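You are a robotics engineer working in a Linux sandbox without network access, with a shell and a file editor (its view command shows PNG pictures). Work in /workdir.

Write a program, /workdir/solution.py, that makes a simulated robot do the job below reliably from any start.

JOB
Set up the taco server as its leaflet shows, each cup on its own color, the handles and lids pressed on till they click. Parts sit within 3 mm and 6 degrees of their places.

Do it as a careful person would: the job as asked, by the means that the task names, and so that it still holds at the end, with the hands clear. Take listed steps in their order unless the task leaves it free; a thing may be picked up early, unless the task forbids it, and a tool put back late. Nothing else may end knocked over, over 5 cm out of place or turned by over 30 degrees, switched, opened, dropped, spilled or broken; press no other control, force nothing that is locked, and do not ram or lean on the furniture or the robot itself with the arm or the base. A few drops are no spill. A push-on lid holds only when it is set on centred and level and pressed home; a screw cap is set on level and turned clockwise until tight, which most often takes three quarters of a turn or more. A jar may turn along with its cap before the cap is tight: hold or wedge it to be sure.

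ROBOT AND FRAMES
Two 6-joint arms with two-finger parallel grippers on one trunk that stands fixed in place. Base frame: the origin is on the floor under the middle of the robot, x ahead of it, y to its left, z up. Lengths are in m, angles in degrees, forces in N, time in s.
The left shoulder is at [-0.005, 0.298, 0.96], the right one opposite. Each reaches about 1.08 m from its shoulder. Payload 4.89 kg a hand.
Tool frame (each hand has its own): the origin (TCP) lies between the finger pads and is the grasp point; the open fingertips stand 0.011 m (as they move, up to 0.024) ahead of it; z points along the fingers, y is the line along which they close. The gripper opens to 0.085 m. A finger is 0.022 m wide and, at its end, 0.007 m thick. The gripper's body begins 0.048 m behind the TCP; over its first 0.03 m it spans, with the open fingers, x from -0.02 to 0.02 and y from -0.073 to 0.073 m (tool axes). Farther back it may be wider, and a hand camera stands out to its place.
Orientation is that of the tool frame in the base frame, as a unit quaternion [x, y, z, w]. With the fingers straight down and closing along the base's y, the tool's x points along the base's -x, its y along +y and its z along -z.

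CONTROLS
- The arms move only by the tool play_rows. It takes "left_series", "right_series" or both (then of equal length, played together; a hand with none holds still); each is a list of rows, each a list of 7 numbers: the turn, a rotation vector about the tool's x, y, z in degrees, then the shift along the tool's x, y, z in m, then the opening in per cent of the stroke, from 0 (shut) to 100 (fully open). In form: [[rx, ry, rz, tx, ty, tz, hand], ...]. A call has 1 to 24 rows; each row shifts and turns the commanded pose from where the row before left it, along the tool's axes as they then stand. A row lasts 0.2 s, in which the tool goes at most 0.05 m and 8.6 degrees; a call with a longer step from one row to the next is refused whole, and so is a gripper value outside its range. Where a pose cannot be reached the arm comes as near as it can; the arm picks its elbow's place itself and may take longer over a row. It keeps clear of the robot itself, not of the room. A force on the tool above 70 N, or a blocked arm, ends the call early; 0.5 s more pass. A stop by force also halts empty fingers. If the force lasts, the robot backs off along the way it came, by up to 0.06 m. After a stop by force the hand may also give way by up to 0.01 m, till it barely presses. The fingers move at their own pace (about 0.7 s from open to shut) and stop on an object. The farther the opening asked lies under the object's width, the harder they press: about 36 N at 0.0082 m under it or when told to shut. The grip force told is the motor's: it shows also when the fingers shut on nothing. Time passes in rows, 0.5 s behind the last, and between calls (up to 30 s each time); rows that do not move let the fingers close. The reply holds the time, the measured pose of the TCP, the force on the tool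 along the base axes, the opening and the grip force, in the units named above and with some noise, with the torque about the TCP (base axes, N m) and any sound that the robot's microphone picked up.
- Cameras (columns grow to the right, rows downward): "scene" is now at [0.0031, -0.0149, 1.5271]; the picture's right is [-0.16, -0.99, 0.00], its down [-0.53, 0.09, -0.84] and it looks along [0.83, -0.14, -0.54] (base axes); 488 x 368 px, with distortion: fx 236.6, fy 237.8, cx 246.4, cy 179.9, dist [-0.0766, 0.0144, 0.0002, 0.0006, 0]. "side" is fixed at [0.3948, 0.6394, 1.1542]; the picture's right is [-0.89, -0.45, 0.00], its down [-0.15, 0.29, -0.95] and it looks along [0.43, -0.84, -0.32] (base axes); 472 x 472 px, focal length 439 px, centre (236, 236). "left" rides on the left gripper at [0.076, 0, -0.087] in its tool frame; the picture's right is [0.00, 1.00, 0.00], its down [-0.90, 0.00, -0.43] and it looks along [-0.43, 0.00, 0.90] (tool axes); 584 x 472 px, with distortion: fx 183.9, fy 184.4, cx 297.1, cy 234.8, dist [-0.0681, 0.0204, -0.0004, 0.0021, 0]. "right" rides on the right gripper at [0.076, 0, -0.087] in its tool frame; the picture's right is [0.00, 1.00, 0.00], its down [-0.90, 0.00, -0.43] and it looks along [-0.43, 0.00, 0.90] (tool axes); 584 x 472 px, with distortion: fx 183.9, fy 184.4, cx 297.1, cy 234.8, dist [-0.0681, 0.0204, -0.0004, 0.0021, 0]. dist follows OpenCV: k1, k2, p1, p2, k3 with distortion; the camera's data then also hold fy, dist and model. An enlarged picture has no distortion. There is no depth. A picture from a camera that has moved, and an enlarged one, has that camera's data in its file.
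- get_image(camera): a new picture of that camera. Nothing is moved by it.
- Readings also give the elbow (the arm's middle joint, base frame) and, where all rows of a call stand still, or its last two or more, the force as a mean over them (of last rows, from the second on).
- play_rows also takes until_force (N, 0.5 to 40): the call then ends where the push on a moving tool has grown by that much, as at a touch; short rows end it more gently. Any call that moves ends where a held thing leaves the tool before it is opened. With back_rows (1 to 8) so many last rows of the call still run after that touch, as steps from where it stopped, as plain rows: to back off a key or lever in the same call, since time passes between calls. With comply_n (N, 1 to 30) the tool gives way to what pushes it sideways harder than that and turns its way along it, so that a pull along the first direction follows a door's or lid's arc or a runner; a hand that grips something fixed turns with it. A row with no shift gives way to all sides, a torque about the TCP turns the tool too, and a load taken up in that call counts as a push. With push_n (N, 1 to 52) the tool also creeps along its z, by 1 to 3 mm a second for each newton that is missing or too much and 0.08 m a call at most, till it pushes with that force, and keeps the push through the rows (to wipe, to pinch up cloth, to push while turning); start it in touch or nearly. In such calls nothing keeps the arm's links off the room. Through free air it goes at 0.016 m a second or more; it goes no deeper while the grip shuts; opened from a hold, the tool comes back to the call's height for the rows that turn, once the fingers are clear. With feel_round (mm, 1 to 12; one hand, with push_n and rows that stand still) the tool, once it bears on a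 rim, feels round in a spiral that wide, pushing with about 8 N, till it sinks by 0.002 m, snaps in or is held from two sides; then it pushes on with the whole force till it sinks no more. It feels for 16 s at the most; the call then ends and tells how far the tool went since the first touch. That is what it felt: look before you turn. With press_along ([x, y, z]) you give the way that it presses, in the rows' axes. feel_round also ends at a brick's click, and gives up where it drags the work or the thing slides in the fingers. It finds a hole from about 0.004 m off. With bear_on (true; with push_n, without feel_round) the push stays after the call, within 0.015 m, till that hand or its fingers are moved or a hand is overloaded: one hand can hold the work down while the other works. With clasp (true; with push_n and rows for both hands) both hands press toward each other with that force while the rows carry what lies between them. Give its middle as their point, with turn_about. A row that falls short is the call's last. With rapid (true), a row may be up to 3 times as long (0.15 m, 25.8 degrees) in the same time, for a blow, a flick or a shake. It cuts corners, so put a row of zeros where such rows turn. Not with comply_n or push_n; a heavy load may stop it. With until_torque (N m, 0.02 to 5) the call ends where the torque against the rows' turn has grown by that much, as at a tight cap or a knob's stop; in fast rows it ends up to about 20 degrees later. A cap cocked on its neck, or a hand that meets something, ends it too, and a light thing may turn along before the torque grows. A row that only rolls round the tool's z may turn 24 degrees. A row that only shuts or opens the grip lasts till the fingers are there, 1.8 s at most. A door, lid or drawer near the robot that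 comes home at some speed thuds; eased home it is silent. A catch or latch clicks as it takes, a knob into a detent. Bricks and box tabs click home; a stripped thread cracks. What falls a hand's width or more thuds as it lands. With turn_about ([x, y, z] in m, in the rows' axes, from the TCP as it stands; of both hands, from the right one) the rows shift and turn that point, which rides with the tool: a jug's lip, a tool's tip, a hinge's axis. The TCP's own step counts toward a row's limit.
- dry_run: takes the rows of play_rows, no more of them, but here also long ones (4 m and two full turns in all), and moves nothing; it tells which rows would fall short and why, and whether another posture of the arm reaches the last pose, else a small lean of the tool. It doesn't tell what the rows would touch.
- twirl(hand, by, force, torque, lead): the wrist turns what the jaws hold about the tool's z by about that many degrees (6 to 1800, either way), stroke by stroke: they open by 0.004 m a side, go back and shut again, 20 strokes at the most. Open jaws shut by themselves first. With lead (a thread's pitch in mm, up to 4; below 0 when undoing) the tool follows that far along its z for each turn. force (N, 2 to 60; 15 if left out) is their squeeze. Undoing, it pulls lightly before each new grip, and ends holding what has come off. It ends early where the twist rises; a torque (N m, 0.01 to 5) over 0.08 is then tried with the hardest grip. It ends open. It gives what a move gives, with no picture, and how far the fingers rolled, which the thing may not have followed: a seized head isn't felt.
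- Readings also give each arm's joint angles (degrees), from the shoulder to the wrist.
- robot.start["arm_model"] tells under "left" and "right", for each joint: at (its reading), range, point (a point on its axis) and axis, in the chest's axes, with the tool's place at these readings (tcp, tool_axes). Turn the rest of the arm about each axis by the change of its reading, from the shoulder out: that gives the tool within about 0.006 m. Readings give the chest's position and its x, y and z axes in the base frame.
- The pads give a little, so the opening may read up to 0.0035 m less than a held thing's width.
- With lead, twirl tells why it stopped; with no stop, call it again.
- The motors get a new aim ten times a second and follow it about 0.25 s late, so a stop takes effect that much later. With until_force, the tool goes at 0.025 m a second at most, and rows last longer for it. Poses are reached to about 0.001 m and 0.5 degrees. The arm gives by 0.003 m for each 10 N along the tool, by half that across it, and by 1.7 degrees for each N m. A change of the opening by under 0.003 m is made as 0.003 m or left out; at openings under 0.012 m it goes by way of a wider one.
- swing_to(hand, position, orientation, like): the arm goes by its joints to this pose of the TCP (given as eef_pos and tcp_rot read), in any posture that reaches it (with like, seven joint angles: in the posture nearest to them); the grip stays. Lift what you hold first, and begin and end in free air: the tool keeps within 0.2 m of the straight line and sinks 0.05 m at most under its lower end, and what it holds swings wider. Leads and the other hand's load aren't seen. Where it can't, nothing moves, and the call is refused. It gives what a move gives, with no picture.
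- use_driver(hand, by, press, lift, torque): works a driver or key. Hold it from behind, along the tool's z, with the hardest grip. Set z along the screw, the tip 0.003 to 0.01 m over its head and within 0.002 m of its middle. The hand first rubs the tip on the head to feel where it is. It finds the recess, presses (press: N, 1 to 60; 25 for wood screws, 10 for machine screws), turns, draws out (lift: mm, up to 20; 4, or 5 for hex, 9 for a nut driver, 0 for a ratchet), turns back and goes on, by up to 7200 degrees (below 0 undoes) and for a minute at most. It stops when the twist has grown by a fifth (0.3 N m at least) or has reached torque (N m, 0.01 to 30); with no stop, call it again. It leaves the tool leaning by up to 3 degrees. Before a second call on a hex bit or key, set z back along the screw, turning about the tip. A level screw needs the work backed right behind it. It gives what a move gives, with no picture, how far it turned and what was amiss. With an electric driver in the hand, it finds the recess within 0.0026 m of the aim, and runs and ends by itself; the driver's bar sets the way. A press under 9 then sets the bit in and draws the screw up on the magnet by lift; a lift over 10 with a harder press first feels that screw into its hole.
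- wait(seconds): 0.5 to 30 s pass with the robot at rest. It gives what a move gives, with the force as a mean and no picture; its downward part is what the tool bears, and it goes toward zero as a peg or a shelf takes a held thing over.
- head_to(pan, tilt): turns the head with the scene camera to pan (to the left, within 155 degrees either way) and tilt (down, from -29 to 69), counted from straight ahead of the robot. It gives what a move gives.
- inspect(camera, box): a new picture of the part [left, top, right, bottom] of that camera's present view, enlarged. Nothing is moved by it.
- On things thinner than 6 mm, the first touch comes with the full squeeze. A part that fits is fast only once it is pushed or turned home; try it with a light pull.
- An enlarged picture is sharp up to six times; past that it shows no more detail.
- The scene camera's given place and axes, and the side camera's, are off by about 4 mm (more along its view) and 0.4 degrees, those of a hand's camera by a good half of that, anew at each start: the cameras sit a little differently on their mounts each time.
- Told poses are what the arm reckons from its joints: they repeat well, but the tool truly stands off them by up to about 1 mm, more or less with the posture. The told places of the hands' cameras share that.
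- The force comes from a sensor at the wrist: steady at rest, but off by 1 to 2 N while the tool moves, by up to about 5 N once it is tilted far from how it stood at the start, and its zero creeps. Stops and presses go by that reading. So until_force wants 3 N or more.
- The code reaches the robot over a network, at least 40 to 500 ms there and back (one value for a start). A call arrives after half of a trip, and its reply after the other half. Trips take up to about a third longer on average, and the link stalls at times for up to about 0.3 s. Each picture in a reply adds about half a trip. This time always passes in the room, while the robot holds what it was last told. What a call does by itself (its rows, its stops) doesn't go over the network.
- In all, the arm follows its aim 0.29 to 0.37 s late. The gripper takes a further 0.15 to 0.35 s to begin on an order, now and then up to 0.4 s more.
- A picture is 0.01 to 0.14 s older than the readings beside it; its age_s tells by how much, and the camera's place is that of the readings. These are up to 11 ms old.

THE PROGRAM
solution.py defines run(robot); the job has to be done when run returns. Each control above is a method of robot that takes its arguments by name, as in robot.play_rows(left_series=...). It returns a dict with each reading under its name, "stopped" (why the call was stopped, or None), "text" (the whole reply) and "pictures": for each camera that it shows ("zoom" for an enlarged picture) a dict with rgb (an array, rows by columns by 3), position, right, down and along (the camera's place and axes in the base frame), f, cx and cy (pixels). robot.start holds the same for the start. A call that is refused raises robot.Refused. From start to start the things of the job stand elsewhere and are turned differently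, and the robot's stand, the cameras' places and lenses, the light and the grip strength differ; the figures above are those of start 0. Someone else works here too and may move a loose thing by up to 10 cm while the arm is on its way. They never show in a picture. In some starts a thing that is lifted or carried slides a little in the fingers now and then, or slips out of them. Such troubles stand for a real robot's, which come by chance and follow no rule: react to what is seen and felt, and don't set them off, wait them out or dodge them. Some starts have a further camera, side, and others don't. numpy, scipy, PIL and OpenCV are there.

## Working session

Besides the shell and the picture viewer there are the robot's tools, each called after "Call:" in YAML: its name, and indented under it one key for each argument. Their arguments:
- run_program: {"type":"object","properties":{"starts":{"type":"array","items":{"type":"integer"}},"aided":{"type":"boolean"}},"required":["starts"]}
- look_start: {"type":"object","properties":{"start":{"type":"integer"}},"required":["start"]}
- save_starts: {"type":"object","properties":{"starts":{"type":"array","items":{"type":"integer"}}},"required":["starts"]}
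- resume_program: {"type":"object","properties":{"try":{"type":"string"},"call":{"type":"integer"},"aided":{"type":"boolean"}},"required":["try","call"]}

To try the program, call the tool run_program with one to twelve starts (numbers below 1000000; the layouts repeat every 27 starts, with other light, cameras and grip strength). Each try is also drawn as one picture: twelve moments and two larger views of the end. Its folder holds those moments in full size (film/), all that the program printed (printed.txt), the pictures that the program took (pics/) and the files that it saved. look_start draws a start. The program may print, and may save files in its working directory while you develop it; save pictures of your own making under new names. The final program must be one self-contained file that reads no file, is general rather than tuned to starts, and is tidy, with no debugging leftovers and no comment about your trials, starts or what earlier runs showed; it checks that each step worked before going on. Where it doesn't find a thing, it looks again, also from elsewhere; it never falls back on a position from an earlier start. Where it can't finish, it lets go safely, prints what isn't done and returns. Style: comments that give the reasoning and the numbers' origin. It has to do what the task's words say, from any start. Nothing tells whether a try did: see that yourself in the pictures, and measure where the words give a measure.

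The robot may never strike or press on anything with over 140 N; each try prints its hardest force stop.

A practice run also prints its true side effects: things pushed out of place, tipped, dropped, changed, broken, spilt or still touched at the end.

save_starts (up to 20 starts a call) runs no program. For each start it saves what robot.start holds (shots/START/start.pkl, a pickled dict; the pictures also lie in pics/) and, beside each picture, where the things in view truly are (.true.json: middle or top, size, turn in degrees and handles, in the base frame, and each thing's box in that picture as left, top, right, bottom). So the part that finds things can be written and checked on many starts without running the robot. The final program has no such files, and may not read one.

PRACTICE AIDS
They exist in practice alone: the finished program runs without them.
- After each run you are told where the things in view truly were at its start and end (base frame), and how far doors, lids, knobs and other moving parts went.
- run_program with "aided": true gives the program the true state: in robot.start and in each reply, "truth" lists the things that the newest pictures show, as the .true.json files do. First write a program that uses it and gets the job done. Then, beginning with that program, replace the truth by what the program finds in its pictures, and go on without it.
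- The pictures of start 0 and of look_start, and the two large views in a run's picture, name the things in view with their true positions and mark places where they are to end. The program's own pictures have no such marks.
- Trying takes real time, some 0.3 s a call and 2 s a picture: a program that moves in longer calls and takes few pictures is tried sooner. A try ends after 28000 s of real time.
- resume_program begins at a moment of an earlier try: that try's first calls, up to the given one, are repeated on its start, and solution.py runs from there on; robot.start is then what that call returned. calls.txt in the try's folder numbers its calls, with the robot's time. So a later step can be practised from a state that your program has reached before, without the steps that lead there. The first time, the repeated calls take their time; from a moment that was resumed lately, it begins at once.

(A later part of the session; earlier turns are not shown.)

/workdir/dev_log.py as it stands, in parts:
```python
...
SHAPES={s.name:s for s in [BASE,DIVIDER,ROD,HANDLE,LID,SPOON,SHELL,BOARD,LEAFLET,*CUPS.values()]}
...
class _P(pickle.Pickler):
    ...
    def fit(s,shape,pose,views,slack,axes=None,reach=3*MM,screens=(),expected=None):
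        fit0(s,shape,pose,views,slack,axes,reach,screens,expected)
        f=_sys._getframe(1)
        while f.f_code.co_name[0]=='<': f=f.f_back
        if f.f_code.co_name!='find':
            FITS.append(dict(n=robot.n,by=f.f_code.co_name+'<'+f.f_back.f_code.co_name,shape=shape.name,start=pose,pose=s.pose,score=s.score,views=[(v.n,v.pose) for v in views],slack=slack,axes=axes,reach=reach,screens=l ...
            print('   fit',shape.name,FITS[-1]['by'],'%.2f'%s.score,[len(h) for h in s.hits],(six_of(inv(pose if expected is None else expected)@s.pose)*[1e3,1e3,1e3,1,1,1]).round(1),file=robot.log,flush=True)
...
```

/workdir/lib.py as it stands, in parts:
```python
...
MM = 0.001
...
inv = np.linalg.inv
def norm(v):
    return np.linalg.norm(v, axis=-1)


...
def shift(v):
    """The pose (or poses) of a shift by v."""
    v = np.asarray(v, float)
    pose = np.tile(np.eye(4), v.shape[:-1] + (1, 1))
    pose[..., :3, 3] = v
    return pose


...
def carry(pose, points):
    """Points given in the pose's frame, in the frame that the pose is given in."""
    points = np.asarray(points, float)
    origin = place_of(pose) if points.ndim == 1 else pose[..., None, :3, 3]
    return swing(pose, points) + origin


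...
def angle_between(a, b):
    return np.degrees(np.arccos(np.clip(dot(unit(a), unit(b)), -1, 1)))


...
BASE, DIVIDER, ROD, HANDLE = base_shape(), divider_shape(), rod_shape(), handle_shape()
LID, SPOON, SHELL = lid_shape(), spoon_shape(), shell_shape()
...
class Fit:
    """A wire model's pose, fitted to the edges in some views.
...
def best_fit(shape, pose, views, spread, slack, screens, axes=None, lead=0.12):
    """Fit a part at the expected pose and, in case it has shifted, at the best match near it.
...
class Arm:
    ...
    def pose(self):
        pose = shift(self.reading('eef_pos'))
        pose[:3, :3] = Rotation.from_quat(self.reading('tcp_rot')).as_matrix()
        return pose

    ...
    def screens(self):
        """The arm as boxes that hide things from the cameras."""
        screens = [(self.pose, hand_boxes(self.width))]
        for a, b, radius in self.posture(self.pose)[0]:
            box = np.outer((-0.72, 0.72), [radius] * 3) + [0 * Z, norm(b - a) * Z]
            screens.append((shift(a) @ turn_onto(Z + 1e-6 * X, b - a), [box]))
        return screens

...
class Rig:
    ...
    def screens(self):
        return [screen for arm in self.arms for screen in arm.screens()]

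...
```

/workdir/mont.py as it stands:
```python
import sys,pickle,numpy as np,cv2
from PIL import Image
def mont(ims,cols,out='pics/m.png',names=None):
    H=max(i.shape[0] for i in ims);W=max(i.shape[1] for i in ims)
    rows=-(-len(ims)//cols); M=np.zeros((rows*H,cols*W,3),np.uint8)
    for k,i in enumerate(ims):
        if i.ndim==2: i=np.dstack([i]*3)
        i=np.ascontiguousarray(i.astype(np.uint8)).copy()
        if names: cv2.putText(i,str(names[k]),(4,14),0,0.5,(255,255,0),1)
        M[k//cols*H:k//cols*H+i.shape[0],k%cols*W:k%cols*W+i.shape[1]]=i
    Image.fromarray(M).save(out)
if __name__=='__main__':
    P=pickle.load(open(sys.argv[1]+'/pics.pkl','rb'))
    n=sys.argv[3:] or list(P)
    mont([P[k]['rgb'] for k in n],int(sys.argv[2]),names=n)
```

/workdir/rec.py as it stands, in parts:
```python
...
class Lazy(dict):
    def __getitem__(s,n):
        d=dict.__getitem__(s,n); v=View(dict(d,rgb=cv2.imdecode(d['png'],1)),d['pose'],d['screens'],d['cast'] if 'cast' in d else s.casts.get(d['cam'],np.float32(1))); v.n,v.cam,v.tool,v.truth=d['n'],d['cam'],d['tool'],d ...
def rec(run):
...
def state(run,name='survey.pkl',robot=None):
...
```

View /tmp/o.png

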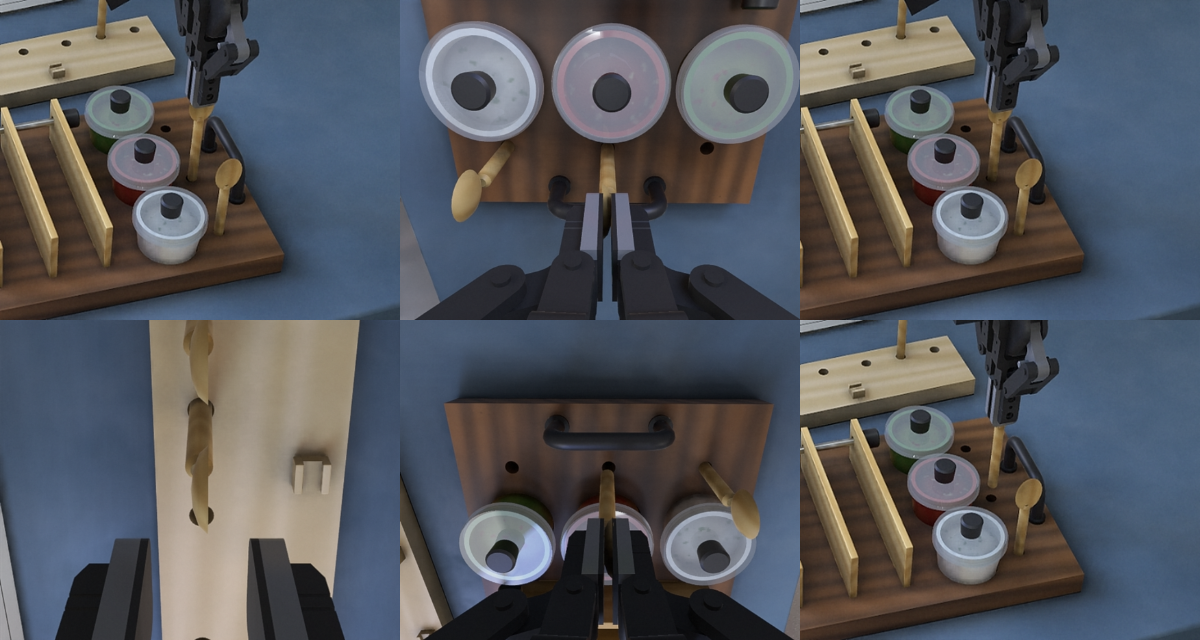

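```bash
cd /workdir && cat src/c_vision.py | sed -n 95,278p; cat slides.py rec.py
```

```text
    @cached_property
    def least_edge(self):
        """The gradient that stands out from this picture's grain and from the wood's figure."""
        grain = np.median(np.hypot(*map(norm, self.slopes))[::3, ::3])
        return max(2.2 * grain, 0.03 * np.median(self.rgb[::3, ::3].max(-1)))

    @cached_property
    def edge_distance(self):
        """For each direction of the gradient, every pixel's distance from such an edge."""
        across, down = self.slopes
        edges = cv2.Canny((16 * across).astype(np.int16), (16 * down).astype(np.int16),
                          10 * self.least_edge, 18 * self.least_edge, L2gradient=True) > 0
        strength = np.hypot(norm(across), norm(down))
        edges &= (strength > 0.4 * ndimage.maximum_filter(strength, 5)) & (self.explained == 0)
        angle = 0.5 * np.arctan2(2 * dot(across, down), dot(across, across) - dot(down, down))
        angle += np.pi * (across.sum(-1) * np.cos(angle) + down.sum(-1) * np.sin(angle) < 0)
        sector = 2 * np.pi / self.DIRECTIONS
        maps = []
        for k in range(self.DIRECTIONS):
            others = np.ones(edges.shape, np.uint8)
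            others[edges] = np.cos(angle[edges] - k * sector) < np.cos(sector)
            maps.append(cv2.distanceTransform(others, cv2.DIST_L2, 3).clip(0, 255).astype(np.uint8))
        return np.array(maps)

    @cached_property
    def colours(self):
        """Masks of the kit's colours, wide enough to hold in light and shade."""
        smooth = cv2.GaussianBlur(self.rgb, (0, 0), 1.0) + 4
        glare = (smooth[..., :2] > (250, 240)).all(-1)  # pale things that face the lamp burn out
        red, green, blue = (smooth / self.cast).transpose(2, 0, 1)
        value = np.maximum(np.maximum(red, green), blue)
        warmth = (red - blue) / (red + blue)
        table = (warmth < -0.09) & (blue > green) & (green > red)
        level = np.median(value[table]) if table.mean() > 0.03 else np.median(value)
        table &= value > 0.45 * level
        black = (value < 0.75 * level) & (np.abs(warmth) < 0.2) & (green < 0.56 * (red + blue))
        return {
            'table': table,
            'not table': ~table,
            'black': black,
            'not black': ~black,
            'grey': black | ((value < 1.35 * level) & (np.abs(warmth) < 0.07)),
            'white': (red > 0.7 * level) & (np.abs(warmth) < 0.13),
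            'steel': np.abs(warmth) < 0.1,
            'red': (red > 1.6 * green) & (green - blue < 0.3 * (red - green)),
            'green': (green > 0.95 * red) & (green > 1.25 * blue),
            'wood': glare | (warmth > 0.04) & (green > 0.62 * red) & (green > blue) & (green < 1.05 * red),
            'corn': glare | (warmth > 0.2) & (green > 0.55 * red) & (green - blue > 0.7 * (red - green)),
        }

    def edges_near(self, pixels, normals, darker, reach):
        """Search along each normal. Gives the offsets of edges, and how sure each is (0 to 1)."""
        steps = np.arange(-reach - 1, reach + 2)
        grid = (pixels[:, None] + steps[:, None] * normals[:, None]).astype(np.float32)
        across, down = [cv2.remap(slope, grid, None, cv2.INTER_CUBIC) for slope in self.slopes]
        cos, sin = normals.T[..., None, None]
        along = across * cos + down * sin
        strength, askew = norm(along), norm(down * cos - across * sin)
        # Sharpening leaves weak echoes beside a strong edge.
        rival = ndimage.maximum_filter1d(strength, 7, axis=1) + 1e-6
        # A shadow's rim is a broad slope: only what rises above its surroundings counts.
        sharp = np.maximum(strength - 1.5 * ndimage.grey_opening(strength, (1, 9)), 0)
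        sure = sharp ** 4 / (sharp ** 4 + self.least_edge ** 4)
        sure *= np.minimum(2 * strength / rival, 1) ** 2 * (askew < 0.6 * strength)
        sure *= along.sum(-1) * darker[:, None] <= 0
        before, here, after = strength[:, :-2], strength[:, 1:-1], strength[:, 2:]
        peak = (here > before) & (here >= after)
        between = 0.5 * (after - before) / np.maximum(2 * here - before - after, 1e-6)
        return steps[1:-1] + between * peak, sure[:, 1:-1] * peak


def outline(wire, local):
    """A wire model as a camera sees it, for its pose (or poses) in the camera's frame.

    Gives the edge points, the normals of the planes through the eye that touch
    the part there, and whether each sample faces the camera.
    """
    centre, tangent = carry(local, wire[:, :3]), swing(local, wire[:, 3:6])
    side = np.cross(tangent, unit(centre))
    faces = sum(dot(swing(local, wire[:, i:i + 3]), centre) <= 0 for i in (6, 9))
    facing = np.where(wire[:, 13], faces == wire[:, 13], faces > 0) & (norm(side) > 0.3)
    side = unit(side)
    return centre + wire[:, 12:13] * side, side, facing


class Trace:
    """The edges that one view shows near a wire model at a given pose."""

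    def __init__(self, shape, pose, view, reach, screens=()):
        local = inv(view.pose) @ pose
        points, side, shown = outline(shape.wire, local)
        pixels = view.flatten(points)
        shown &= view.contains(pixels)
        world = carry(view.pose, points)
        shown &= ~view.hides(world, screens)
        for place, boxes in shape.blinds:
            shown &= ray_share(view.eye, world, pose @ place, boxes) > 1
        self.view, self.shown = view, shown
        self.points = carry(inv(local), points[shown])
        self.pixels, self.normals = pixels[shown], unit(side[shown, :2])
        self.scale = view.f / max(carry(local, shape.middle)[2], 0.05)  # pixels a metre
        self.offsets = self.sure = np.zeros((0, 1))
        if shown.any():
            self.offsets, self.sure = view.edges_near(
                self.pixels, self.normals, shape.wire[shown, 14], int(reach * self.scale) + 3)

    def displacement(self, pose):
        """How far each sample moves along its normal, in pixels, with the part at pose."""
        return dot(self.view.pixels(carry(pose, self.points)) - self.pixels, self.normals)

    def pull(self, now, blur):
        """The edge that draws each sample, its weight, and how well the sample sits on it.

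        An edge counts less the farther off it lies; blur (m) sets how fast.
        """
        spread = max(blur * self.scale, 0.8)
        votes = self.sure * np.exp(-0.5 * ((self.offsets - now[:, None]) / spread) ** 2)
        total = votes.sum(1)
        goal = (votes * self.offsets).sum(1) / np.maximum(total, 1e-9)
        return goal, np.sqrt(total / (total + 0.25)) / spread, votes.max(1)


class Fit:
    """A wire model's pose, fitted to the edges in some views.

    slack holds six tolerances (three shifts, three turns) about the expected pose,
    along the given axes; a tiny one keeps that motion out of the fit. The edges
    draw the model first from afar (reach), then only from close by.
    """

    FINE = 0.4 * MM

    def __init__(self, shape, pose, views, slack, axes=None, reach=3 * MM, screens=(),
                 expected=None):
        expected = pose if expected is None else expected
        pivot = shift(carry(expected, shape.middle)) if axes is None else axes
        rest, slack = inv(pivot) @ expected, np.asarray(slack, float)
        six = six_of(inv(pivot) @ pose @ inv(rest))
        probes = np.vstack([np.zeros(6), np.diag([1e-5] * 3 + [1e-2] * 3)])
        for blur in [*np.geomspace(reach, self.FINE, 4), self.FINE]:
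            traces = [Trace(shape, pose, view, 2.5 * blur, screens) for view in views]
            for _ in range(4):
                # Neighbouring samples err alike, so the expectation weighs three times.
                rows, gaps = [np.diag(3 / slack)], [-3 * six / slack]
                poses = pivot @ motion(six + probes) @ rest
                for trace in traces:
                    moved = trace.displacement(poses)
                    goal, weight, _ = trace.pull(moved[0], blur)
                    rows.append((moved[1:] - moved[0]).T / probes.sum(0) * weight[:, None])
                    gaps.append((goal - moved[0]) * weight)
                six = six + np.linalg.lstsq(np.vstack(rows), np.concatenate(gaps), rcond=None)[0]
            pose = pivot @ motion(six) @ rest
        self.shape, self.pose, self.traces = shape, pose, traces
        self.hits = [trace.pull(trace.displacement(pose), 1.5 * self.FINE)[2] for trace in traces]
        self.seen = sum(map(len, self.hits))
        # The share of the visible samples that lie on an edge; a handful proves nothing.
        self.score = sum(map(np.sum, self.hits)) / max(self.seen, 20)


def mount_error(views, base):
    """How a hand's camera truly sits, from its views of the base in several postures.

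    Only the true mount puts the base at one and the same place in all of them.
    Gives the correction to the camera's told pose, and the base's pose.
    """
    fits = [Fit(BASE, base, [view], [0.01] * 3 + [2] * 3, reach=5 * MM) for view in views]
    fits = [fit for fit in fits if fit.score > 0.5]
    if len(fits) < len(views) - 1:
        raise Setback('the base is not clear in the pictures')
    pulls = [fit.traces[0].pull(fit.traces[0].displacement(fit.pose), Fit.FINE) for fit in fits]

    def misfit(values):
        error, pose = motion(values[:6]), base @ motion(values[6:])
        gaps = [values[:6] / ([3 * MM] * 3 + [0.3] * 3), pose[2, :2] / 2e-4]
        for fit, (goal, weight, _) in zip(fits, pulls):
            told = fit.traces[0].view.pose
            gaps.append((fit.traces[0].displacement(told @ inv(told @ error) @ pose) - goal) * weight / 3)
        return np.concatenate(gaps)

    values = least_squares(misfit, np.zeros(12), x_scale=([MM] * 3 + [0.2] * 3) * 2).x
    return motion(values[:6]), base @ motion(values[6:])


from rec import *
for run in sys.argv[1:]:
    F=pickle.load(open(f'/workdir/runs/{run}/rec.pkl','rb'))['fits']; fs=[f for f in F if f['by']=='best_fit<sight']
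    for a,b in zip(fs[::2],fs[1::2]):
        if b['score']>a['score']+.09 or a['score']<.45: print(run,a['n'],a['shape'],'%.2f %.2f'%(a['score'],b['score']),mm(six_of(inv(a['axes'])@b['pose']@inv(a['start'])@a['axes'])))
import pickle,glob,sys
exec(open('/workdir/lib.py').read()); exec(open('/workdir/viz.py').read()); exec(open('/workdir/dev_log.py').read())
from mont import mont
np.set_printoptions(precision=2,suppress=True,linewidth=200)
class Lazy(dict):
    def __getitem__(s,n):
        d=dict.__getitem__(s,n); v=View(dict(d,rgb=cv2.imdecode(d['png'],1)),d['pose'],d['screens'],d['cast'] if 'cast' in d else s.casts.get(d['cam'],np.float32(1))); v.n,v.cam,v.tool,v.truth=d['n'],d['cam'],d['tool'],d['truth']; return v
def rec(run):
    import os
    files=sorted(glob.glob(f'/workdir/runs/{run}/views*.pkl'))
    if files:
        V=Lazy(); V.casts={}; sp='/workdir/shots/%s/start.pkl'%run.split('start')[1]
        if os.path.exists(sp):
            class R_: start=pickle.load(open(sp,'rb'))
            r=Rig(R_); V.casts={c.name:c.cast for c in (r.head,r.arms[0].camera,r.arms[1].camera)}
        for f in files:
            f=open(f,'rb')
            while f.peek(1): d=pickle.load(f); V[d['n']]=d
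        return V,pickle.load(open(f'/workdir/runs/{run}/rec.pkl','rb'))['fits']
    D=pickle.load(open(f'/workdir/runs/{run}/rec.pkl','rb')); V={}
    for d in D['views']:
        v=View(d,d['pose'],d['screens']); v.n,v.cam,v.tool,v.truth=d['n'],d['cam'],d['tool'],d['truth']; V[v.n]=v
    return V,D['fits']
def state(run,name='survey.pkl',robot=None):
    s=undump(f'/workdir/runs/{run}/{name}',robot)
    for p in s.room.parts: p.skin=skin(p.shape)
    if not hasattr(s.room,'low'): s.room.low=s.room.top&False
    for a in s.rig.arms: a.aim=getattr(a,'aim',a.pose)
    r=s.room; r.stand=getattr(r,"stand",r.top&False)
    for p in r.parts: p.astray=getattr(p,"astray",False); p.berths=getattr(p,"berths",[]); p.trail=getattr(p,"trail",0*Z)
    if not hasattr(r,'front'):
        c=r.cells[r.top]; r.strange=r.top&False; r.roof=np.zeros(r.top.shape)
        n=-r.walls[1][1]; r.put_front(c[np.argmin(c@n)]+FRONT_FIX*n,n)
        r.front=r.front@shift(carry(inv(r.front),r.base.middle)*Y)
        r.strange=ndimage.binary_opening(r.top&~r.bare&~r.low&(r.distance_from(r.parts)>0.06),iterations=4)&(r.cells[...,1]>r.base.middle[1]+.4)
    if hasattr(s,'survey'): s.survey.missed=getattr(s.survey,'missed',set())
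    for st in getattr(s,'steps',()):
        for q in st: q.failed_grips=getattr(q,'failed_grips',[])
    return s
FRONT_FIX=.008
def mm(six): return (six*[1e3,1e3,1e3,1,1,1]).round(1)
```

```bash
cd /workdir && cat src/d_search.py; cat > t83.py <<'E'
from rec import *
# slides by truth: held part's true middle vs expectation at first sight
import os
for d in sorted(glob.glob('runs/0[34]*')):
    run=d[5:]
    if run<'033' or not os.path.exists(d+'/rec.pkl'): continue
    V,F=rec(run); fs=[f for f in F if f['by']=='best_fit<sight']
    for a,b in zip(fs[::2],fs[1::2]):
        sh=SHAPES[a['shape']]; T=dict.__getitem__(V,a['views'][0][0])['truth'] or []
        key={'tie rod':'tie','white cup':'sour','red cup':'salsa','green cup':'guac'}.get(sh.name,sh.name)
        m0=carry(a['start'],sh.middle); ms=[np.array(t[[k for k in t if 'middle' in k or 'cent' in k][0]]) for t in T if key in t['name']]
        if not ms: continue
        m=min(ms,key=lambda m:norm(m-m0))
        if .0045<norm(m-m0)<.04: print(run,a['n'],sh.name,'slide',((m-m0)@a['axes'][:3,:3]*1e3).round(0),'err %.1f(%.2f) %.1f(%.2f)'%(norm(carry(a['pose'],sh.middle)-m)*1e3,a['score'],norm(carry(b['pose'],sh.middle)-m)*1e3,b['score']))
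E
python3 t83.py
```

```text
# --------------------------------------------------------------------------
# Finding parts in pictures
# --------------------------------------------------------------------------

def colour_share(colour, points, views):
    """For each of many sets of points, the share that has the colour where it is in sight."""
    right, seen = np.zeros((2, len(points)))
    middles = points.mean(1)
    for view in views:
        near = view.contains(view.pixels(middles))
        if near.any():
            shown, index = view.spot(carry(inv(view.pose), points[near].reshape(-1, 3)))
            seen[near] += shown.reshape(near.sum(), -1).mean(1)
            right[near] += (shown & view.colours[colour][index]).reshape(near.sum(), -1).mean(1)
    # What is barely in sight is not confirmed.
    return right / np.maximum(seen, 0.7 * min(len(views), 2))


def colour_match(shape, poses, views):
    """For each of many poses, how well the views confirm the part's colours, from 0 to 1."""
    match, upturned = np.ones(len(poses)), poses[:, 2, 2] < 0
    for colour, points in shape.patches.items():
        for these, shown in ((~upturned, colour), (upturned, shape.upturned.get(colour, colour))):
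            match[these] *= colour_share(shown, carry(poses[these], points), views)
    return match ** (1 / len(shape.patches))


def edge_match(shape, poses, views, tolerance, samples=60):
    """For each of many poses, the share of the wire model that lies near a matching edge."""
    wire = shape.wire[np.linspace(0, len(shape.wire) - 1, samples).astype(int)]
    hits, seen = np.zeros((2, len(poses)))
    middles = carry(poses, shape.middle)
    for view in views:
        near = view.contains(view.pixels(middles))
        if not near.any():
            continue
        points, side, facing = outline(wire, inv(view.pose) @ poses[near])
        shown, index = view.spot(points)
        shown &= facing
        sector = np.rint(heading(side) / 360 * View.DIRECTIONS).astype(int)
        rising, falling = [view.edge_distance[((sector + k) % View.DIRECTIONS, *index)]
                           for k in (0, View.DIRECTIONS // 2)]
        distance = np.minimum(np.where(wire[:, 14] > 0, 255, rising),
                              np.where(wire[:, 14] < 0, 255, falling))
        spread = np.maximum(tolerance * view.f / np.maximum(points[..., 2], 0.01), 1)
        hits[near] += (shown * np.exp(-0.5 * (distance / spread) ** 2)).sum(-1)
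        seen[near] += np.maximum(shown.sum(-1), 0.2 * samples)  # hiding the part bears out nothing
    return hits / (seen + 0.2 * samples)


def home_in(shape, poses, views, spread, axes=None, tries=400):
    """The best match near some poses, by ever narrower scatters round the best so far.

    spread holds six widths (three shifts, three turns) along the given axes.
    """
    chance = np.random.default_rng(0)
    axes = shift(carry(poses[0], shape.middle)) if axes is None else axes
    spread = np.asarray(spread, float)
    width = max(spread[:3].max(), np.radians(spread[3:].max()) * shape.radius)
    for share in (1, 0.6, 0.35, 0.2):
        scatter = axes @ motion(chance.normal(size=(tries, 6)) * spread * share) @ inv(axes)
        poses = np.concatenate([poses, scatter @ poses[chance.integers(len(poses), size=tries)]])
        match = edge_match(shape, poses, views, max(0.5 * width * share, 0.8 * MM))
        poses = poses[np.argsort(-match)[:tries // 40]]
    return poses[0]


def best_fit(shape, pose, views, spread, slack, screens, axes=None, lead=0.12):
    """Fit a part at the expected pose and, in case it has shifted, at the best match near it.

    The latter always gains a little by chance, so its score has to have a lead.
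    """
    for view in views:
        view.unblock()
        view.block(screens)
    expected = Fit(shape, pose, views, slack, axes, 1.5 * MM, screens)
    found = home_in(shape, pose[None], views, spread, axes)
    if shape.round_about is not None:  # no picture tells its turn about its own axis
        axis = np.eye(3)[shape.round_about]
        found = moved_to(turn_onto(swing(pose, axis), swing(found, axis)) @ pose, place_of(found))
    shifted = Fit(shape, found, views, np.maximum(spread, slack), axes, 1.5 * MM, screens, pose)
    return shifted if shifted.score > expected.score + lead else expected


def slid_home(shape, pose, views):
    """A long part's sides match wherever it lies along them: find where its ends match too."""
    length = np.eye(3)[np.argmax(np.diff(shape.bounds, axis=0)[0, :2])]
    poses = pose @ shift(span(0.5 * shape.radius, 0.5 * MM)[:, None] * length)
    return poses[np.argmax(edge_match(shape, poses, views, 1 * MM, len(shape.wire)))]


def distinct(poses, shape, count):
    """The first few of the poses, leaving out those close to an earlier one."""
    ends = carry(poses, corners_of([shape.bounds]) if shape.round_about != 2 else [shape.middle])
    chosen, left = [], np.ones(len(poses), bool)
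    while left.any() and len(chosen) < count:
        chosen.append(np.argmax(left))
        apart = norm(ends[:, :, None] - ends[chosen[-1]]).min(-1).max(-1)
        left &= apart > max(14 * MM, 0.2 * shape.radius)
    return poses[chosen]


def sunk_share(points, others, margin=-1 * MM):
    """For each set of points, the share that lies inside the boxes of other parts."""
    inside = np.zeros(points.shape[:-1], bool)
    for pose, boxes in others:
        local = carry(inv(pose), points.reshape(-1, 3)).reshape(points.shape)
        for low, high in boxes:
            inside |= ((local > low - margin) & (local < high + margin)).all(-1)
    return inside.mean(-1)


def ranked(shape, poses, views, tolerance, samples, kept):
    """So many of the poses as match best in colours and edges, the best first."""
    match = np.zeros(len(poses))
    for batch in np.array_split(np.arange(len(poses)), len(poses) // 10000 + 1):  # to save memory
        colours = colour_match(shape, poses[batch], views)
        batch, colours = batch[colours > 0.6], colours[colours > 0.6]
        match[batch] = colours * edge_match(shape, poses[batch], views, tolerance, samples)
    return poses[np.argsort(-match)[:min(kept, np.count_nonzero(match))]]


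def candidates(shape, rests, views, places, others, tolerance):
    """Poses in which the part may be resting at one of the places, the likeliest first."""
    yaws = np.arange(0, 360 / len(shape.alike) / len(shape.twins) if len(rests) == 1 else 360,
                     min(np.degrees(2.5 * tolerance / shape.radius), 20))
    yaws = yaws[:1] if shape.round_about == 2 and len(rests) == 1 else yaws
    colour, (anchor, *_) = next(iter(shape.patches.items()))
    poses = []
    for rest in rests:
        over = carry(rest, anchor)
        seeds = places + over * Z
        shown = shape.upturned.get(colour, colour) if rest[2, 2] < 0 else colour
        seeds = seeds[colour_share(shown, seeds[:, None], views) > 0.55]
        seeds = seeds[sunk_share(seeds[:, None], others) == 0]
        seeds = shift(np.random.default_rng(0).permutation(seeds)[:250000 // len(yaws)])
        poses.append((seeds[:, None] @ turn(Z, yaws) @ shift(-over) @ rest).reshape(-1, 4, 4))
    poses = np.concatenate(poses)
    for samples, kept in ((20, 3000), (70, 1000)):
        poses = ranked(shape, poses, views, tolerance, samples, kept)
    return poses[sunk_share(carry(poses, shape.wire[::4, :3]), others) < 0.2]


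def free_fit(shape, pose, views, screens, slack=(3 * MM, 3 * MM, 3 * MM, 6, 6, 6)):
    """Fit a part either way round. It counts for less without its colours, or if mostly hidden."""
    fit = max((Fit(shape, pose @ twin, views, slack, reach=2 * MM, screens=screens)
               for twin in shape.twins), key=lambda fit: fit.score)
    in_sight = np.any([trace.shown for trace in fit.traces], 0).mean()
    fit.score *= colour_match(shape, fit.pose[None], views)[0] * min(in_sight / 0.5, 1)
    return fit


def find(shape, views, places, count, known=(), hints=(), tumbled=False):
    """Fits of such parts but the known ones, resting at the places or as hinted, the clearest first."""
    others = [(part.pose, part.shape.solids) for part in known]
    tolerance = max(3 * MM, 0.03 * shape.radius)  # about half the step between the poses tried
    rests = shape.rests + shape.tumbles * tumbled
    poses = distinct(candidates(shape, rests, views, places, others, tolerance), shape, 2 * count + 8)
    spread = [tolerance, tolerance, 0, 0, 0, np.degrees(tolerance / shape.radius)]
    slack = [tolerance, tolerance, 0.3 * MM, 0.5, 0.5, 5]
    fits = []
    for i, pose in enumerate([*hints, *poses]):
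        near = [view for view in views if view.contains(view.pixels(carry(pose, shape.middle)))]
        pose = home_in(shape, pose[None], near, spread, tries=160) if i >= len(hints) else pose
        fit = Fit(shape, pose, near, slack, reach=0.6 * tolerance, screens=others)
        if fit.score < 0.2:
            continue
        fit = free_fit(shape, slid_home(shape, fit.pose, near), near, others, slack)
        fit.score *= 1.4 if i < len(hints) else 1
        fits.append(fit)
    found = []
    for fit in sorted(fits, key=lambda fit: -fit.score):
        taken = [(other.pose, [shape.bounds]) for other in (*known, *found) if other.shape is shape]
        if sunk_share(carry(fit.pose, shape.wire[:, :3]), taken, shape.elbow_room) < 0.25:
            found.append(fit)
    return found


def landings(shape, last, trail, floor, scatter, chance, count=200000):
    """Poses at random in which a part may have landed that fell at the last pose or along its trail.

    Most often it stays upright or tips over one of its own axes, on the table or on the base.
    """
    def any_of(choices):
        return np.array(choices)[chance.integers(len(choices), size=count)]

    tipped = last @ turn(any_of([X, Y, Y]), chance.normal(0, any_of([0, 60, 60, 60])))
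    resting = turn(Z, chance.uniform(0, 360, count)) @ any_of(shape.rests + shape.tumbles)
    poses = np.where(any_of([0, 1])[:, None, None], tipped, resting)
    poses = turn(chance.normal(size=(count, 3)), any_of([3, 10, 40])) @ poses
    middles = carry(last, shape.middle) + chance.normal(0, scatter * any_of([0.3, 1, 1]), (3, count)).T
    middles += any_of([0, 0, 0, 0, 0.25, 0.5, 0.75, 1])[:, None] * trail
    middles[:, 2] = floor + any_of([0] * 8 + [BASE_THICK] * 8 + [*range(0, 60, 5)]) * MM
    middles[:, 2] -= (poses[:, 2, :3] @ (shape.wire[::4, :3] - shape.middle).T).min(1)
    return moved_to(poses, middles - swing(poses, shape.middle))


def place_in_kind(kinds):
    """For each row, how many equal rows come before it."""
    counts = defaultdict(itertools.count)
    return np.array([next(counts[kind.tobytes()]) for kind in np.rint(kinds).astype(int)], int)


def find_anyhow(part, views, floor, scatter, screens, solids):
    """Fits of a part that has fallen, and may lie or lean in any way outside the solids.

    A crowd of poses breeds its best matches. Each kind of pose gets one place in it,
    and each spot on the table a fifth of them at most, so that no false match takes over.
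    """
    shape, chance = part.shape, np.random.default_rng(int(scatter / MM))
    poses = landings(shape, part.pose, part.trail, floor, scatter, chance)
    poses = np.concatenate([[part.pose, *part.berths], poses])
    half, axes = shape.bounds[1] - shape.middle, np.eye(3)
    spread = np.r_[[0.7] * 3, np.degrees(1 / norm(np.cross(axes, half)))]
    if shape.round_about is not None:
        axes = np.outer((1, -1), axes[shape.round_about])
    marks = shape.middle + half * axes
    for step, kept in zip(np.geomspace(6 * MM, 1 * MM, 8), np.geomspace(600, 40, 8).astype(int)):
        poses = ranked(shape, poses, views, step, 40, 5000)
        poses = poses[sunk_share(carry(poses, shape.wire[::2, :3]), solids, 1 * MM) < 0.4]
        poses = poses[place_in_kind(carry(poses, marks) / (2 * step)) == 0]
        best = poses[place_in_kind(carry(poses, shape.middle)[:, :2] / 0.04) < kept / 5][:kept]
        changes = motion(chance.normal(size=(30, kept, 6)) * spread * step)[:, :len(best)]
        poses = np.concatenate([best, *(best @ shift(shape.middle) @ changes @ shift(-shape.middle))])
    return [free_fit(shape, pose, views, screens) for pose in [*best[:3], *distinct(best, shape, 8)]]


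033_start86 73 divider slide [-0.  1. 11.] err 10.9(0.49) 9.0(0.64)
033_start86 76 divider slide [2. 0. 9.] err 9.3(0.58) 8.6(0.59)
033_start86 82 divider slide [ 1. -1.  7.] err 7.2(0.47) 2.9(0.66)
033_start86 100 divider slide [ 0. -0. 13.] err 12.6(0.43) 9.2(0.62)
033_start86 103 divider slide [ 1. -1.  8.] err 8.3(0.56) 4.6(0.67)
033_start86 423 shell slide [ 3. -0. -9.] err 9.6(0.44) 4.1(0.70)
034_start54 200 handle slide [ 1. -3. -4.] err 5.3(0.15) 4.2(0.31)
039_start66 262 handle slide [  2.   0. -10.] err 10.0(0.17) 5.1(0.59)
039_start66 265 handle slide [ 3.  0. -4.] err 5.1(0.65) 4.5(0.70)
039_start83 56 divider slide [-0.  1. 15.] err 14.9(0.33) 7.2(0.55)
039_start83 59 divider slide [-1.  0.  7.] err 6.6(0.53) 2.1(0.66)
040_start88 266 divider slide [-5. -0.  3.] err 5.6(0.29) 0.9(0.63)
041_start91 120 divider slide [-2.  1.  6.] err 6.2(0.36) 1.4(0.67)
041_start91 260 tie rod slide [ 4. -1. -5.] err 6.8(0.46) 1.1(0.65)
041_start99 546 spoon slide [-0. -1. 13.] err 12.8(0.72) 12.9(0.78)
041_start99 552 spoon slide [ 0.  0. 11.] err 11.2(0.76) 11.8(0.84)
041_start99 558 spoon slide [ 1.  0. 10.] err 9.7(0.84) 10.8(0.82)
041_start99 564 spoon slide [1. 0. 8.] err 7.6(0.86) 7.7(0.86)
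041_start99 570 spoon slide [ 1. -0.  6.] err 5.8(0.87) 6.5(0.85)
```

```bash
cd /workdir && cat > t84.py <<'E'
from rec import *
import os
KEY={'tie rod':'tie','white cup':'sour','red cup':'salsa','green cup':'guac'}
def cases(runs,only):
  for run in runs:
    V,F=rec(run); fs=[f for f in F if f['by']=='best_fit<sight']
    for a,b in zip(fs[::2],fs[1::2]):
        sh=SHAPES[a['shape']]; T=dict.__getitem__(V,a['views'][0][0])['truth'] or []
        m0=carry(a['start'],sh.middle); ms=[np.array(t[[k for k in t if 'middle' in k or 'cent' in k][0]]) for t in T if KEY.get(sh.name,sh.name) in t['name']]
        if not ms: continue
        m=min(ms,key=lambda m:norm(m-m0))
        if norm(m-m0)<.04 and (norm(m-m0)>.0045)==only:
            views=[]
            for n,p in a['views']: v=V[n]; v.pose=p; views.append(v)
            yield run,a,b,sh,m,m0,views
if __name__=='__main__':
  for run,a,b,sh,m,m0,views in cases('033_start86 034_start54 039_start66 039_start83 040_start88 041_start91 041_start99'.split(),True):
    roll=2*(sh is HANDLE); out=[]
    tr=Fit(sh,shift(m-m0)@a['start'],views,a['slack'],a['axes'],1.5*MM,a['screens'])
    for sz in (4,8):
        f=best_fit(sh,a['start'],views,(4*MM,.7*MM,sz*MM,roll,6,roll),a['slack'],a['screens'],a['axes'],-1)
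        out.append('%.1f(%.2f)'%(norm(carry(f.pose,sh.middle)-m)*1e3,f.score))
    print(run,a['n'],sh.name,len(views),((m-m0)@a['axes'][:3,:3]*1e3).round(0),'exp %.2f true %.2f'%(a['score'],tr.score),[len(h) for h in tr.hits],*out)
E
python3 t84.py
```

```text
033_start86 73 divider 2 [-0.  1. 11.] exp 0.49 true 0.62 [20, 64] 9.0(0.64) 6.0(0.65)
033_start86 76 divider 2 [2. 0. 9.] exp 0.58 true 0.45 [22, 68] 8.8(0.59) 3.2(0.68)
033_start86 82 divider 2 [ 1. -1.  7.] exp 0.47 true 0.64 [22, 66] 2.9(0.64) 1.4(0.68)
033_start86 100 divider 2 [ 0. -0. 13.] exp 0.43 true 0.68 [20, 63] 8.1(0.64) 2.0(0.66)
033_start86 103 divider 2 [ 1. -1.  8.] exp 0.56 true 0.60 [22, 68] 10.3(0.67) 4.3(0.66)
033_start86 423 shell 2 [ 3. -0. -9.] exp 0.44 true 0.67 [60, 30] 2.8(0.74) 2.1(0.74)
034_start54 200 handle 2 [ 1. -3. -4.] exp 0.15 true 0.22 [32, 32] 4.2(0.31) 5.3(0.34)
039_start66 262 handle 2 [  2.   0. -10.] exp 0.17 true 0.49 [25, 27] 5.1(0.59) 2.8(0.66)
039_start66 265 handle 2 [ 3.  0. -4.] exp 0.65 true 0.60 [26, 22] 4.5(0.70) 4.1(0.72)
039_start83 56 divider 2 [-0.  1. 15.] exp 0.33 true 0.61 [23, 68] 7.2(0.55) 2.3(0.68)
039_start83 59 divider 2 [-1.  0.  7.] exp 0.53 true 0.38 [22, 78] 2.1(0.66) 1.8(0.67)
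040_start88 266 divider 2 [-5. -0.  3.] exp 0.29 true 0.61 [24, 68] 0.9(0.63) 1.8(0.65)
041_start91 120 divider 2 [-2.  1.  6.] exp 0.36 true 0.65 [20, 75] 1.4(0.67) 1.3(0.67)
041_start91 260 tie rod 2 [ 4. -1. -5.] exp 0.46 true 0.47 [23, 34] 1.1(0.65) 1.1(0.66)
041_start99 546 spoon 2 [-0. -1. 13.] exp 0.72 true 0.87 [26, 40] 12.9(0.78) 1.2(0.90)
041_start99 552 spoon 2 [ 0.  0. 11.] exp 0.76 true 0.84 [22, 34] 11.8(0.84) 1.7(0.92)
041_start99 558 spoon 2 [ 1.  0. 10.] exp 0.84 true 0.79 [23, 36] 10.8(0.82) 1.6(0.88)
041_start99 564 spoon 2 [1. 0. 8.] exp 0.86 true 0.84 [22, 34] 7.7(0.86) 1.5(0.91)
041_start99 570 spoon 2 [ 1. -0.  6.] exp 0.87 true 0.84 [20, 33] 6.5(0.85) 1.7(0.93)
```

```bash
cd /workdir && cat > t85.py <<'E'
from t84 import *
R=defaultdict(list)
for run,a,b,sh,m,m0,views in cases(sys.argv[1:],False):
    roll=2*(sh is HANDLE); out=[norm(carry(a['pose'],sh.middle)-m)*1e3]
    for sx,sz in ((4,4),(4,8),(5,10)):
        f=best_fit(sh,a['start'],views,(sx*MM,.7*MM,sz*MM,roll,6,roll),a['slack'],a['screens'],a['axes'],-1)
        out+=[norm(carry(f.pose,sh.middle)-m)*1e3,f.score-a['score']]
    R[sh.name[-5:]].append(out)
for k,v in R.items():
    v=np.array(v); print(k,len(v),'mean',v.mean(0),'max',v.max(0))
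E
(python3 t85.py 039_start6{6,7,8,9} > o1.txt & python3 t85.py $(ls runs | grep ^038 | head -4) > o2.txt; wait); cat o1.txt o2.txt
```

```text
vider 16 mean [1.13 1.16 0.02 1.38 0.02 1.24 0.02] max [1.97 2.11 0.06 4.04 0.06 2.3  0.06]
e rod 8 mean [2.21 2.38 0.05 2.41 0.05 2.41 0.06] max [3.39 3.33 0.17 3.31 0.18 3.31 0.18]
andle 4 mean [0.69 0.81 0.03 0.99 0.03 1.06 0.03] max [1.17 1.67 0.08 1.75 0.08 1.88 0.08]
e cup 4 mean [ 1.02  1.19 -0.01  1.19 -0.01  1.19 -0.01] max [1.47 1.43 0.03 1.4  0.03 1.4  0.03]
d cup 4 mean [0.94 1.22 0.01 1.24 0.01 1.25 0.01] max [1.41 1.57 0.02 1.59 0.02 1.59 0.02]
n cup 4 mean [1.27 1.24 0.02 1.23 0.02 1.23 0.02] max [1.48 1.62 0.07 1.63 0.07 1.64 0.07]
spoon 12 mean [1.13 0.88 0.02 0.83 0.02 0.86 0.02] max [3.   1.97 0.05 1.81 0.05 1.81 0.05]
shell 12 mean [1.04 1.47 0.02 1.5  0.02 1.51 0.02] max [1.35 2.02 0.03 2.07 0.03 2.07 0.03]Traceback (most recent call last):
  File "/workdir/t85.py", line 3, in <module>
    for run,a,b,sh,m,m0,views in cases(sys.argv[1:],False):
                                 ~~~~~^^^^^^^^^^^^^^^^^^^^
  File "/workdir/t84.py", line 6, in cases
    V,F=rec(run); fs=[f for f in F if f['by']=='best_fit<sight']
        ~~~^^^^^
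  File "/workdir/rec.py", line 20, in rec
    D=pickle.load(open(f'/workdir/runs/{run}/rec.pkl','rb')); V={}
                  ~~~~^^^^^^^^^^^^^^^^^^^^^^^^^^^^^^^^^^^^^
FileNotFoundError: [Errno 2] No such file or directory: '/workdir/runs/039_start67/rec.pkl'
```

```bash
cd /workdir && cat > t86.py <<'E'
from rec import *
import re
for run in sys.argv[1:]:
    V,F=rec(run); jobs=sorted(int(re.findall(r'job(\d+)',f)[0]) for f in glob.glob(f'runs/{run}/job*.pkl')); done=set()
    for f in F:
        if f['shape']=='tie rod' and f['by']=='best_fit<is_home' and f['n'] not in done:
            done.add(f['n']); n=min(jobs,key=lambda j:abs(j-f['n'])); job=state(run,'job%d.pkl'%n); seats=[s for s in job.steps[4] if s.clicked]
            if not seats: continue
            views=[]
            for k,p in f['views']: v=V[k]; v.pose=p; views.append(v)
            out=[]
            for s in seats:
                part=s.part; fit=best_fit(part.shape, part.pose, views, (3 * MM, 3 * MM, 3 * MM, 2, 2, 2),(1 * MM, 1 * MM, 0.7 * MM, 0.5, 0.5, 0.5), job.room.screens(but=part))
                p=inv(job.room.base.pose@s.pose)@fit.pose; o=carry(p,LID.middle)-LID.middle
                out.append('%.2f:%.1f,z%.1f,%.0f'%(fit.score,norm(o)*1e3,o[2]*1e3,angle_between(p[:3,2],Z)))
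            print(run[-2:],f['n'],*out)
E
python3 t86.py 041_start91 $(ls runs | grep ^039)
```

```text
91 435 0.72:0.8,z0.8,0
91 478 0.71:0.8,z0.8,0 0.77:1.2,z1.2,0 0.81:1.1,z1.1,0
91 510 0.69:0.8,z0.8,0 0.77:1.2,z1.2,0 0.81:1.1,z1.1,0
91 574 0.70:0.9,z0.9,0 0.77:1.2,z1.2,0 0.81:1.1,z1.1,0
91 597 0.70:0.9,z0.9,0 0.76:1.2,z1.2,0 0.80:1.1,z1.1,0
91 633 0.70:0.9,z0.9,0 0.76:1.2,z1.2,0 0.80:1.1,z1.1,0
91 744 0.70:0.9,z0.9,0 0.77:1.2,z1.2,0 0.81:1.1,z1.1,0
91 830 0.71:0.9,z0.8,0 0.76:1.2,z1.2,0 0.81:1.1,z1.1,0
91 999 0.70:0.9,z0.8,0 0.77:1.2,z1.2,0 0.81:1.1,z1.1,0
91 1157 0.52:8.1,z4.0,1 0.77:1.2,z1.2,0 0.80:1.1,z1.1,0
91 1268 0.53:8.1,z3.9,1 0.77:1.2,z1.2,0 0.80:1.1,z1.0,0
91 1335 0.52:7.9,z3.8,1 0.78:1.3,z1.1,0 0.80:1.0,z1.0,0
91 1359 0.53:8.0,z3.8,1 0.78:1.2,z1.1,0 0.80:1.1,z1.0,0
64 391 0.70:1.1,z1.1,0 0.81:1.0,z0.9,0 0.81:1.1,z1.1,0
64 439 0.70:1.2,z1.1,0 0.81:1.0,z0.9,0 0.81:1.1,z1.1,0
64 536 0.69:1.1,z1.1,0 0.81:1.0,z0.9,0 0.81:1.1,z1.1,0
66 464 0.74:1.2,z1.0,0 0.79:1.3,z1.2,0 0.81:1.2,z1.2,0
66 512 0.74:1.1,z1.0,0 0.79:1.3,z1.2,0 0.80:1.2,z1.2,0
66 611 0.75:1.1,z1.0,0 0.79:1.3,z1.2,0 0.81:1.2,z1.2,0
68 301 0.68:1.1,z1.0,0 0.77:1.3,z1.0,0 0.72:1.1,z1.1,0
68 349 0.68:1.1,z1.0,0 0.78:1.2,z1.0,0 0.73:1.1,z1.1,0
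68 449 0.68:1.1,z1.0,0 0.79:1.3,z1.1,0 0.73:1.1,z1.1,0
68 482 0.69:1.1,z1.0,0 0.78:1.2,z1.0,0 0.73:1.1,z1.1,0
69 311 0.73:1.0,z0.9,0 0.76:1.2,z1.1,0 0.82:1.1,z1.1,0
69 359 0.73:1.0,z0.9,0 0.76:1.2,z1.2,0 0.81:1.1,z1.1,0
69 452 0.73:1.0,z0.9,0 0.76:1.1,z1.1,0 0.82:1.1,z1.1,0
70 363 0.74:1.0,z0.8,0 0.80:1.3,z1.2,0 0.84:1.2,z1.2,0
70 411 0.74:1.0,z0.8,0 0.81:1.3,z1.2,0 0.83:1.2,z1.2,0
70 502 0.72:1.1,z0.8,0 0.81:1.4,z1.3,0 0.82:1.3,z1.2,0
70 535 0.74:1.1,z0.8,0 0.81:1.3,z1.2,0 0.84:1.2,z1.2,0
83 304 0.74:1.0,z0.8,0
83 346 0.73:1.1,z0.8,0 0.79:1.1,z1.0,0 0.76:1.5,z1.3,0
83 394 0.74:1.1,z0.8,0 0.80:1.1,z1.0,0 0.77:1.5,z1.3,0
83 493 0.73:1.1,z0.8,0 0.80:1.1,z1.0,0 0.77:1.5,z1.3,0
```

```bash
cd /workdir && sed 's/steps\[4\]/steps[2]/; s/LID/HANDLE/g' t86.py > t87.py && python3 t87.py $(ls runs | grep '^03[89]') | awk '{k=$1; if(k!=l) printf "\n%s: ",k; l=k; printf "%s %s | ",$3,$4}' | sed 's/0\././g' | cut -c1-200
```

```text
39: .70:1.2,z1.1,0 .65:1.3,z1.1,0 | .69:1.2,z1.1,0 .62:1.3,z1.0,0 | .70:1.2,z1.1,0 .70:1.4,z1.0,0 | .72:1.2,z1.1,0 .69:1.2,z1.0,0 | .72:1.2,z1.1,0 .62:1.3,z1.2,0 | .75:1.3,z1.2,0 .66:1.3,z1.2,0 | 
57: .64:1.2,z1.1,0 .66:1.3,z1.1,0 | .61:1.2,z1.1,0 .65:1.3,z1.1,0 | .63:1.2,z1.1,0 .65:1.3,z1.1,0 | .66:1.2,z1.1,0 .62:1.4,z1.2,0 | .66:1.2,z1.2,0 .61:1.4,z1.2,0 | 
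60: .72:1.1,z.9,1 .65:.7,z.5,0 | .72:1.1,z.9,1 .68:.8,z.6,0 | .71:1.1,z1.0,1 .66:.6,z.5,0 | .73:1.1,z.9,1 .68:.6,z.5,0 | .72:1.1,z1.0,1 .64:.8,z.6,0 | .76:1.1,z1.0,1 .65:.7,z.6,0 | 
61: .73:.8,z.6,1  | .71:.8,z.6,1  | .74:.8,z.6,1  | .73:.7,z.5,1  | .74:.8,z.6,1  | .73:.8,z.6,1 .61:2.0,z-1.6,1 | .73:.8,z.6,1 .64:1.9,z-1.5,1 | .73:.8,z.6,1 .62:1.9,z-1.6,1 | .74:.8,z.7,1 .58:1.9,z-
62: .71:1.2,z1.1,0 .65:1.0,z.9,0 | .70:1.1,z1.0,0 .66:1.1,z.9,0 | .73:1.2,z1.1,0 .67:1.1,z1.0,0 | .71:1.2,z1.1,0 .66:1.1,z.9,0 | .71:1.2,z1.1,0 .61:1.3,z1.1,0 | .72:1.2,z1.2,0 .62:1.3,z1.1,0 | 
63: .68:1.2,z1.1,0 .64:.6,z.6,0 | .70:1.2,z1.1,0 .65:.6,z.6,0 | .71:1.2,z1.1,0 .66:.6,z.5,0 | .70:1.2,z1.1,0 .63:.9,z.7,0 | .72:1.2,z1.2,0 .62:.8,z.7,0 | 
64: .69:1.2,z1.2,0 .63:1.0,z.9,1 | .72:1.2,z1.2,0 .65:1.0,z1.0,1 | .70:1.2,z1.1,0 .66:1.0,z.9,1 | .70:1.2,z1.1,0 .62:1.1,z1.0,1 | .70:1.2,z1.1,0 .60:1.1,z1.0,1 | 
66: .80:1.0,z.8,1  | .82:.8,z.7,1 .75:.6,z.5,1 | .84:.9,z.7,1 .77:.7,z.5,1 | .83:.9,z.8,1 .75:.7,z.5,1 | .83:.9,z.8,1 .77:.8,z.6,1 | .84:1.0,z.8,1 .74:.7,z.6,1 | 
68: .68:1.1,z1.1,0 .63:1.0,z.8,0 | .69:1.2,z1.1,0 .68:1.1,z.8,0 | .67:1.2,z1.2,0 .66:1.0,z.8,0 | .65:1.3,z1.2,0 .64:1.1,z.9,0 | .67:1.2,z1.2,0 .61:1.1,z.9,0 | .69:1.2,z1.2,0 .64:1.1,z.9,0 | 
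69: .83:.7,z.5,0 .67:1.2,z1.0,0 | .83:.7,z.5,0 .68:1.2,z1.0,0 | .83:.7,z.5,0 .69:1.2,z1.0,0 | .83:.7,z.5,0 .65:1.2,z1.1,0 | .83:.6,z.5,0 .68:1.2,z1.1,0 | 
70: .80:.7,z.7,1  | .79:.7,z.6,1 .68:1.0,z.9,0 | .80:.7,z.6,1 .71:1.0,z.9,0 | .80:.7,z.6,1 .73:1.0,z.8,0 | .80:.7,z.6,1 .73:1.1,z1.0,0 | .78:.7,z.5,1 .65:1.1,z1.0,0 | .80:.7,z.5,1 .71:1.1,z1.0,0 | 
83: .72:.9,z.9,0 .65:1.3,z1.2,1 | .72:1.0,z.9,0 .64:1.3,z1.2,0 | .72:1.0,z.9,0 .64:1.3,z1.2,1 | .73:1.0,z.9,0 .63:1.3,z1.2,0 | .73:1.0,z1.0,0 .61:1.4,z1.3,0 | .72:1.0,z.9,0 .58:1.4,z1.3,0 | 
```

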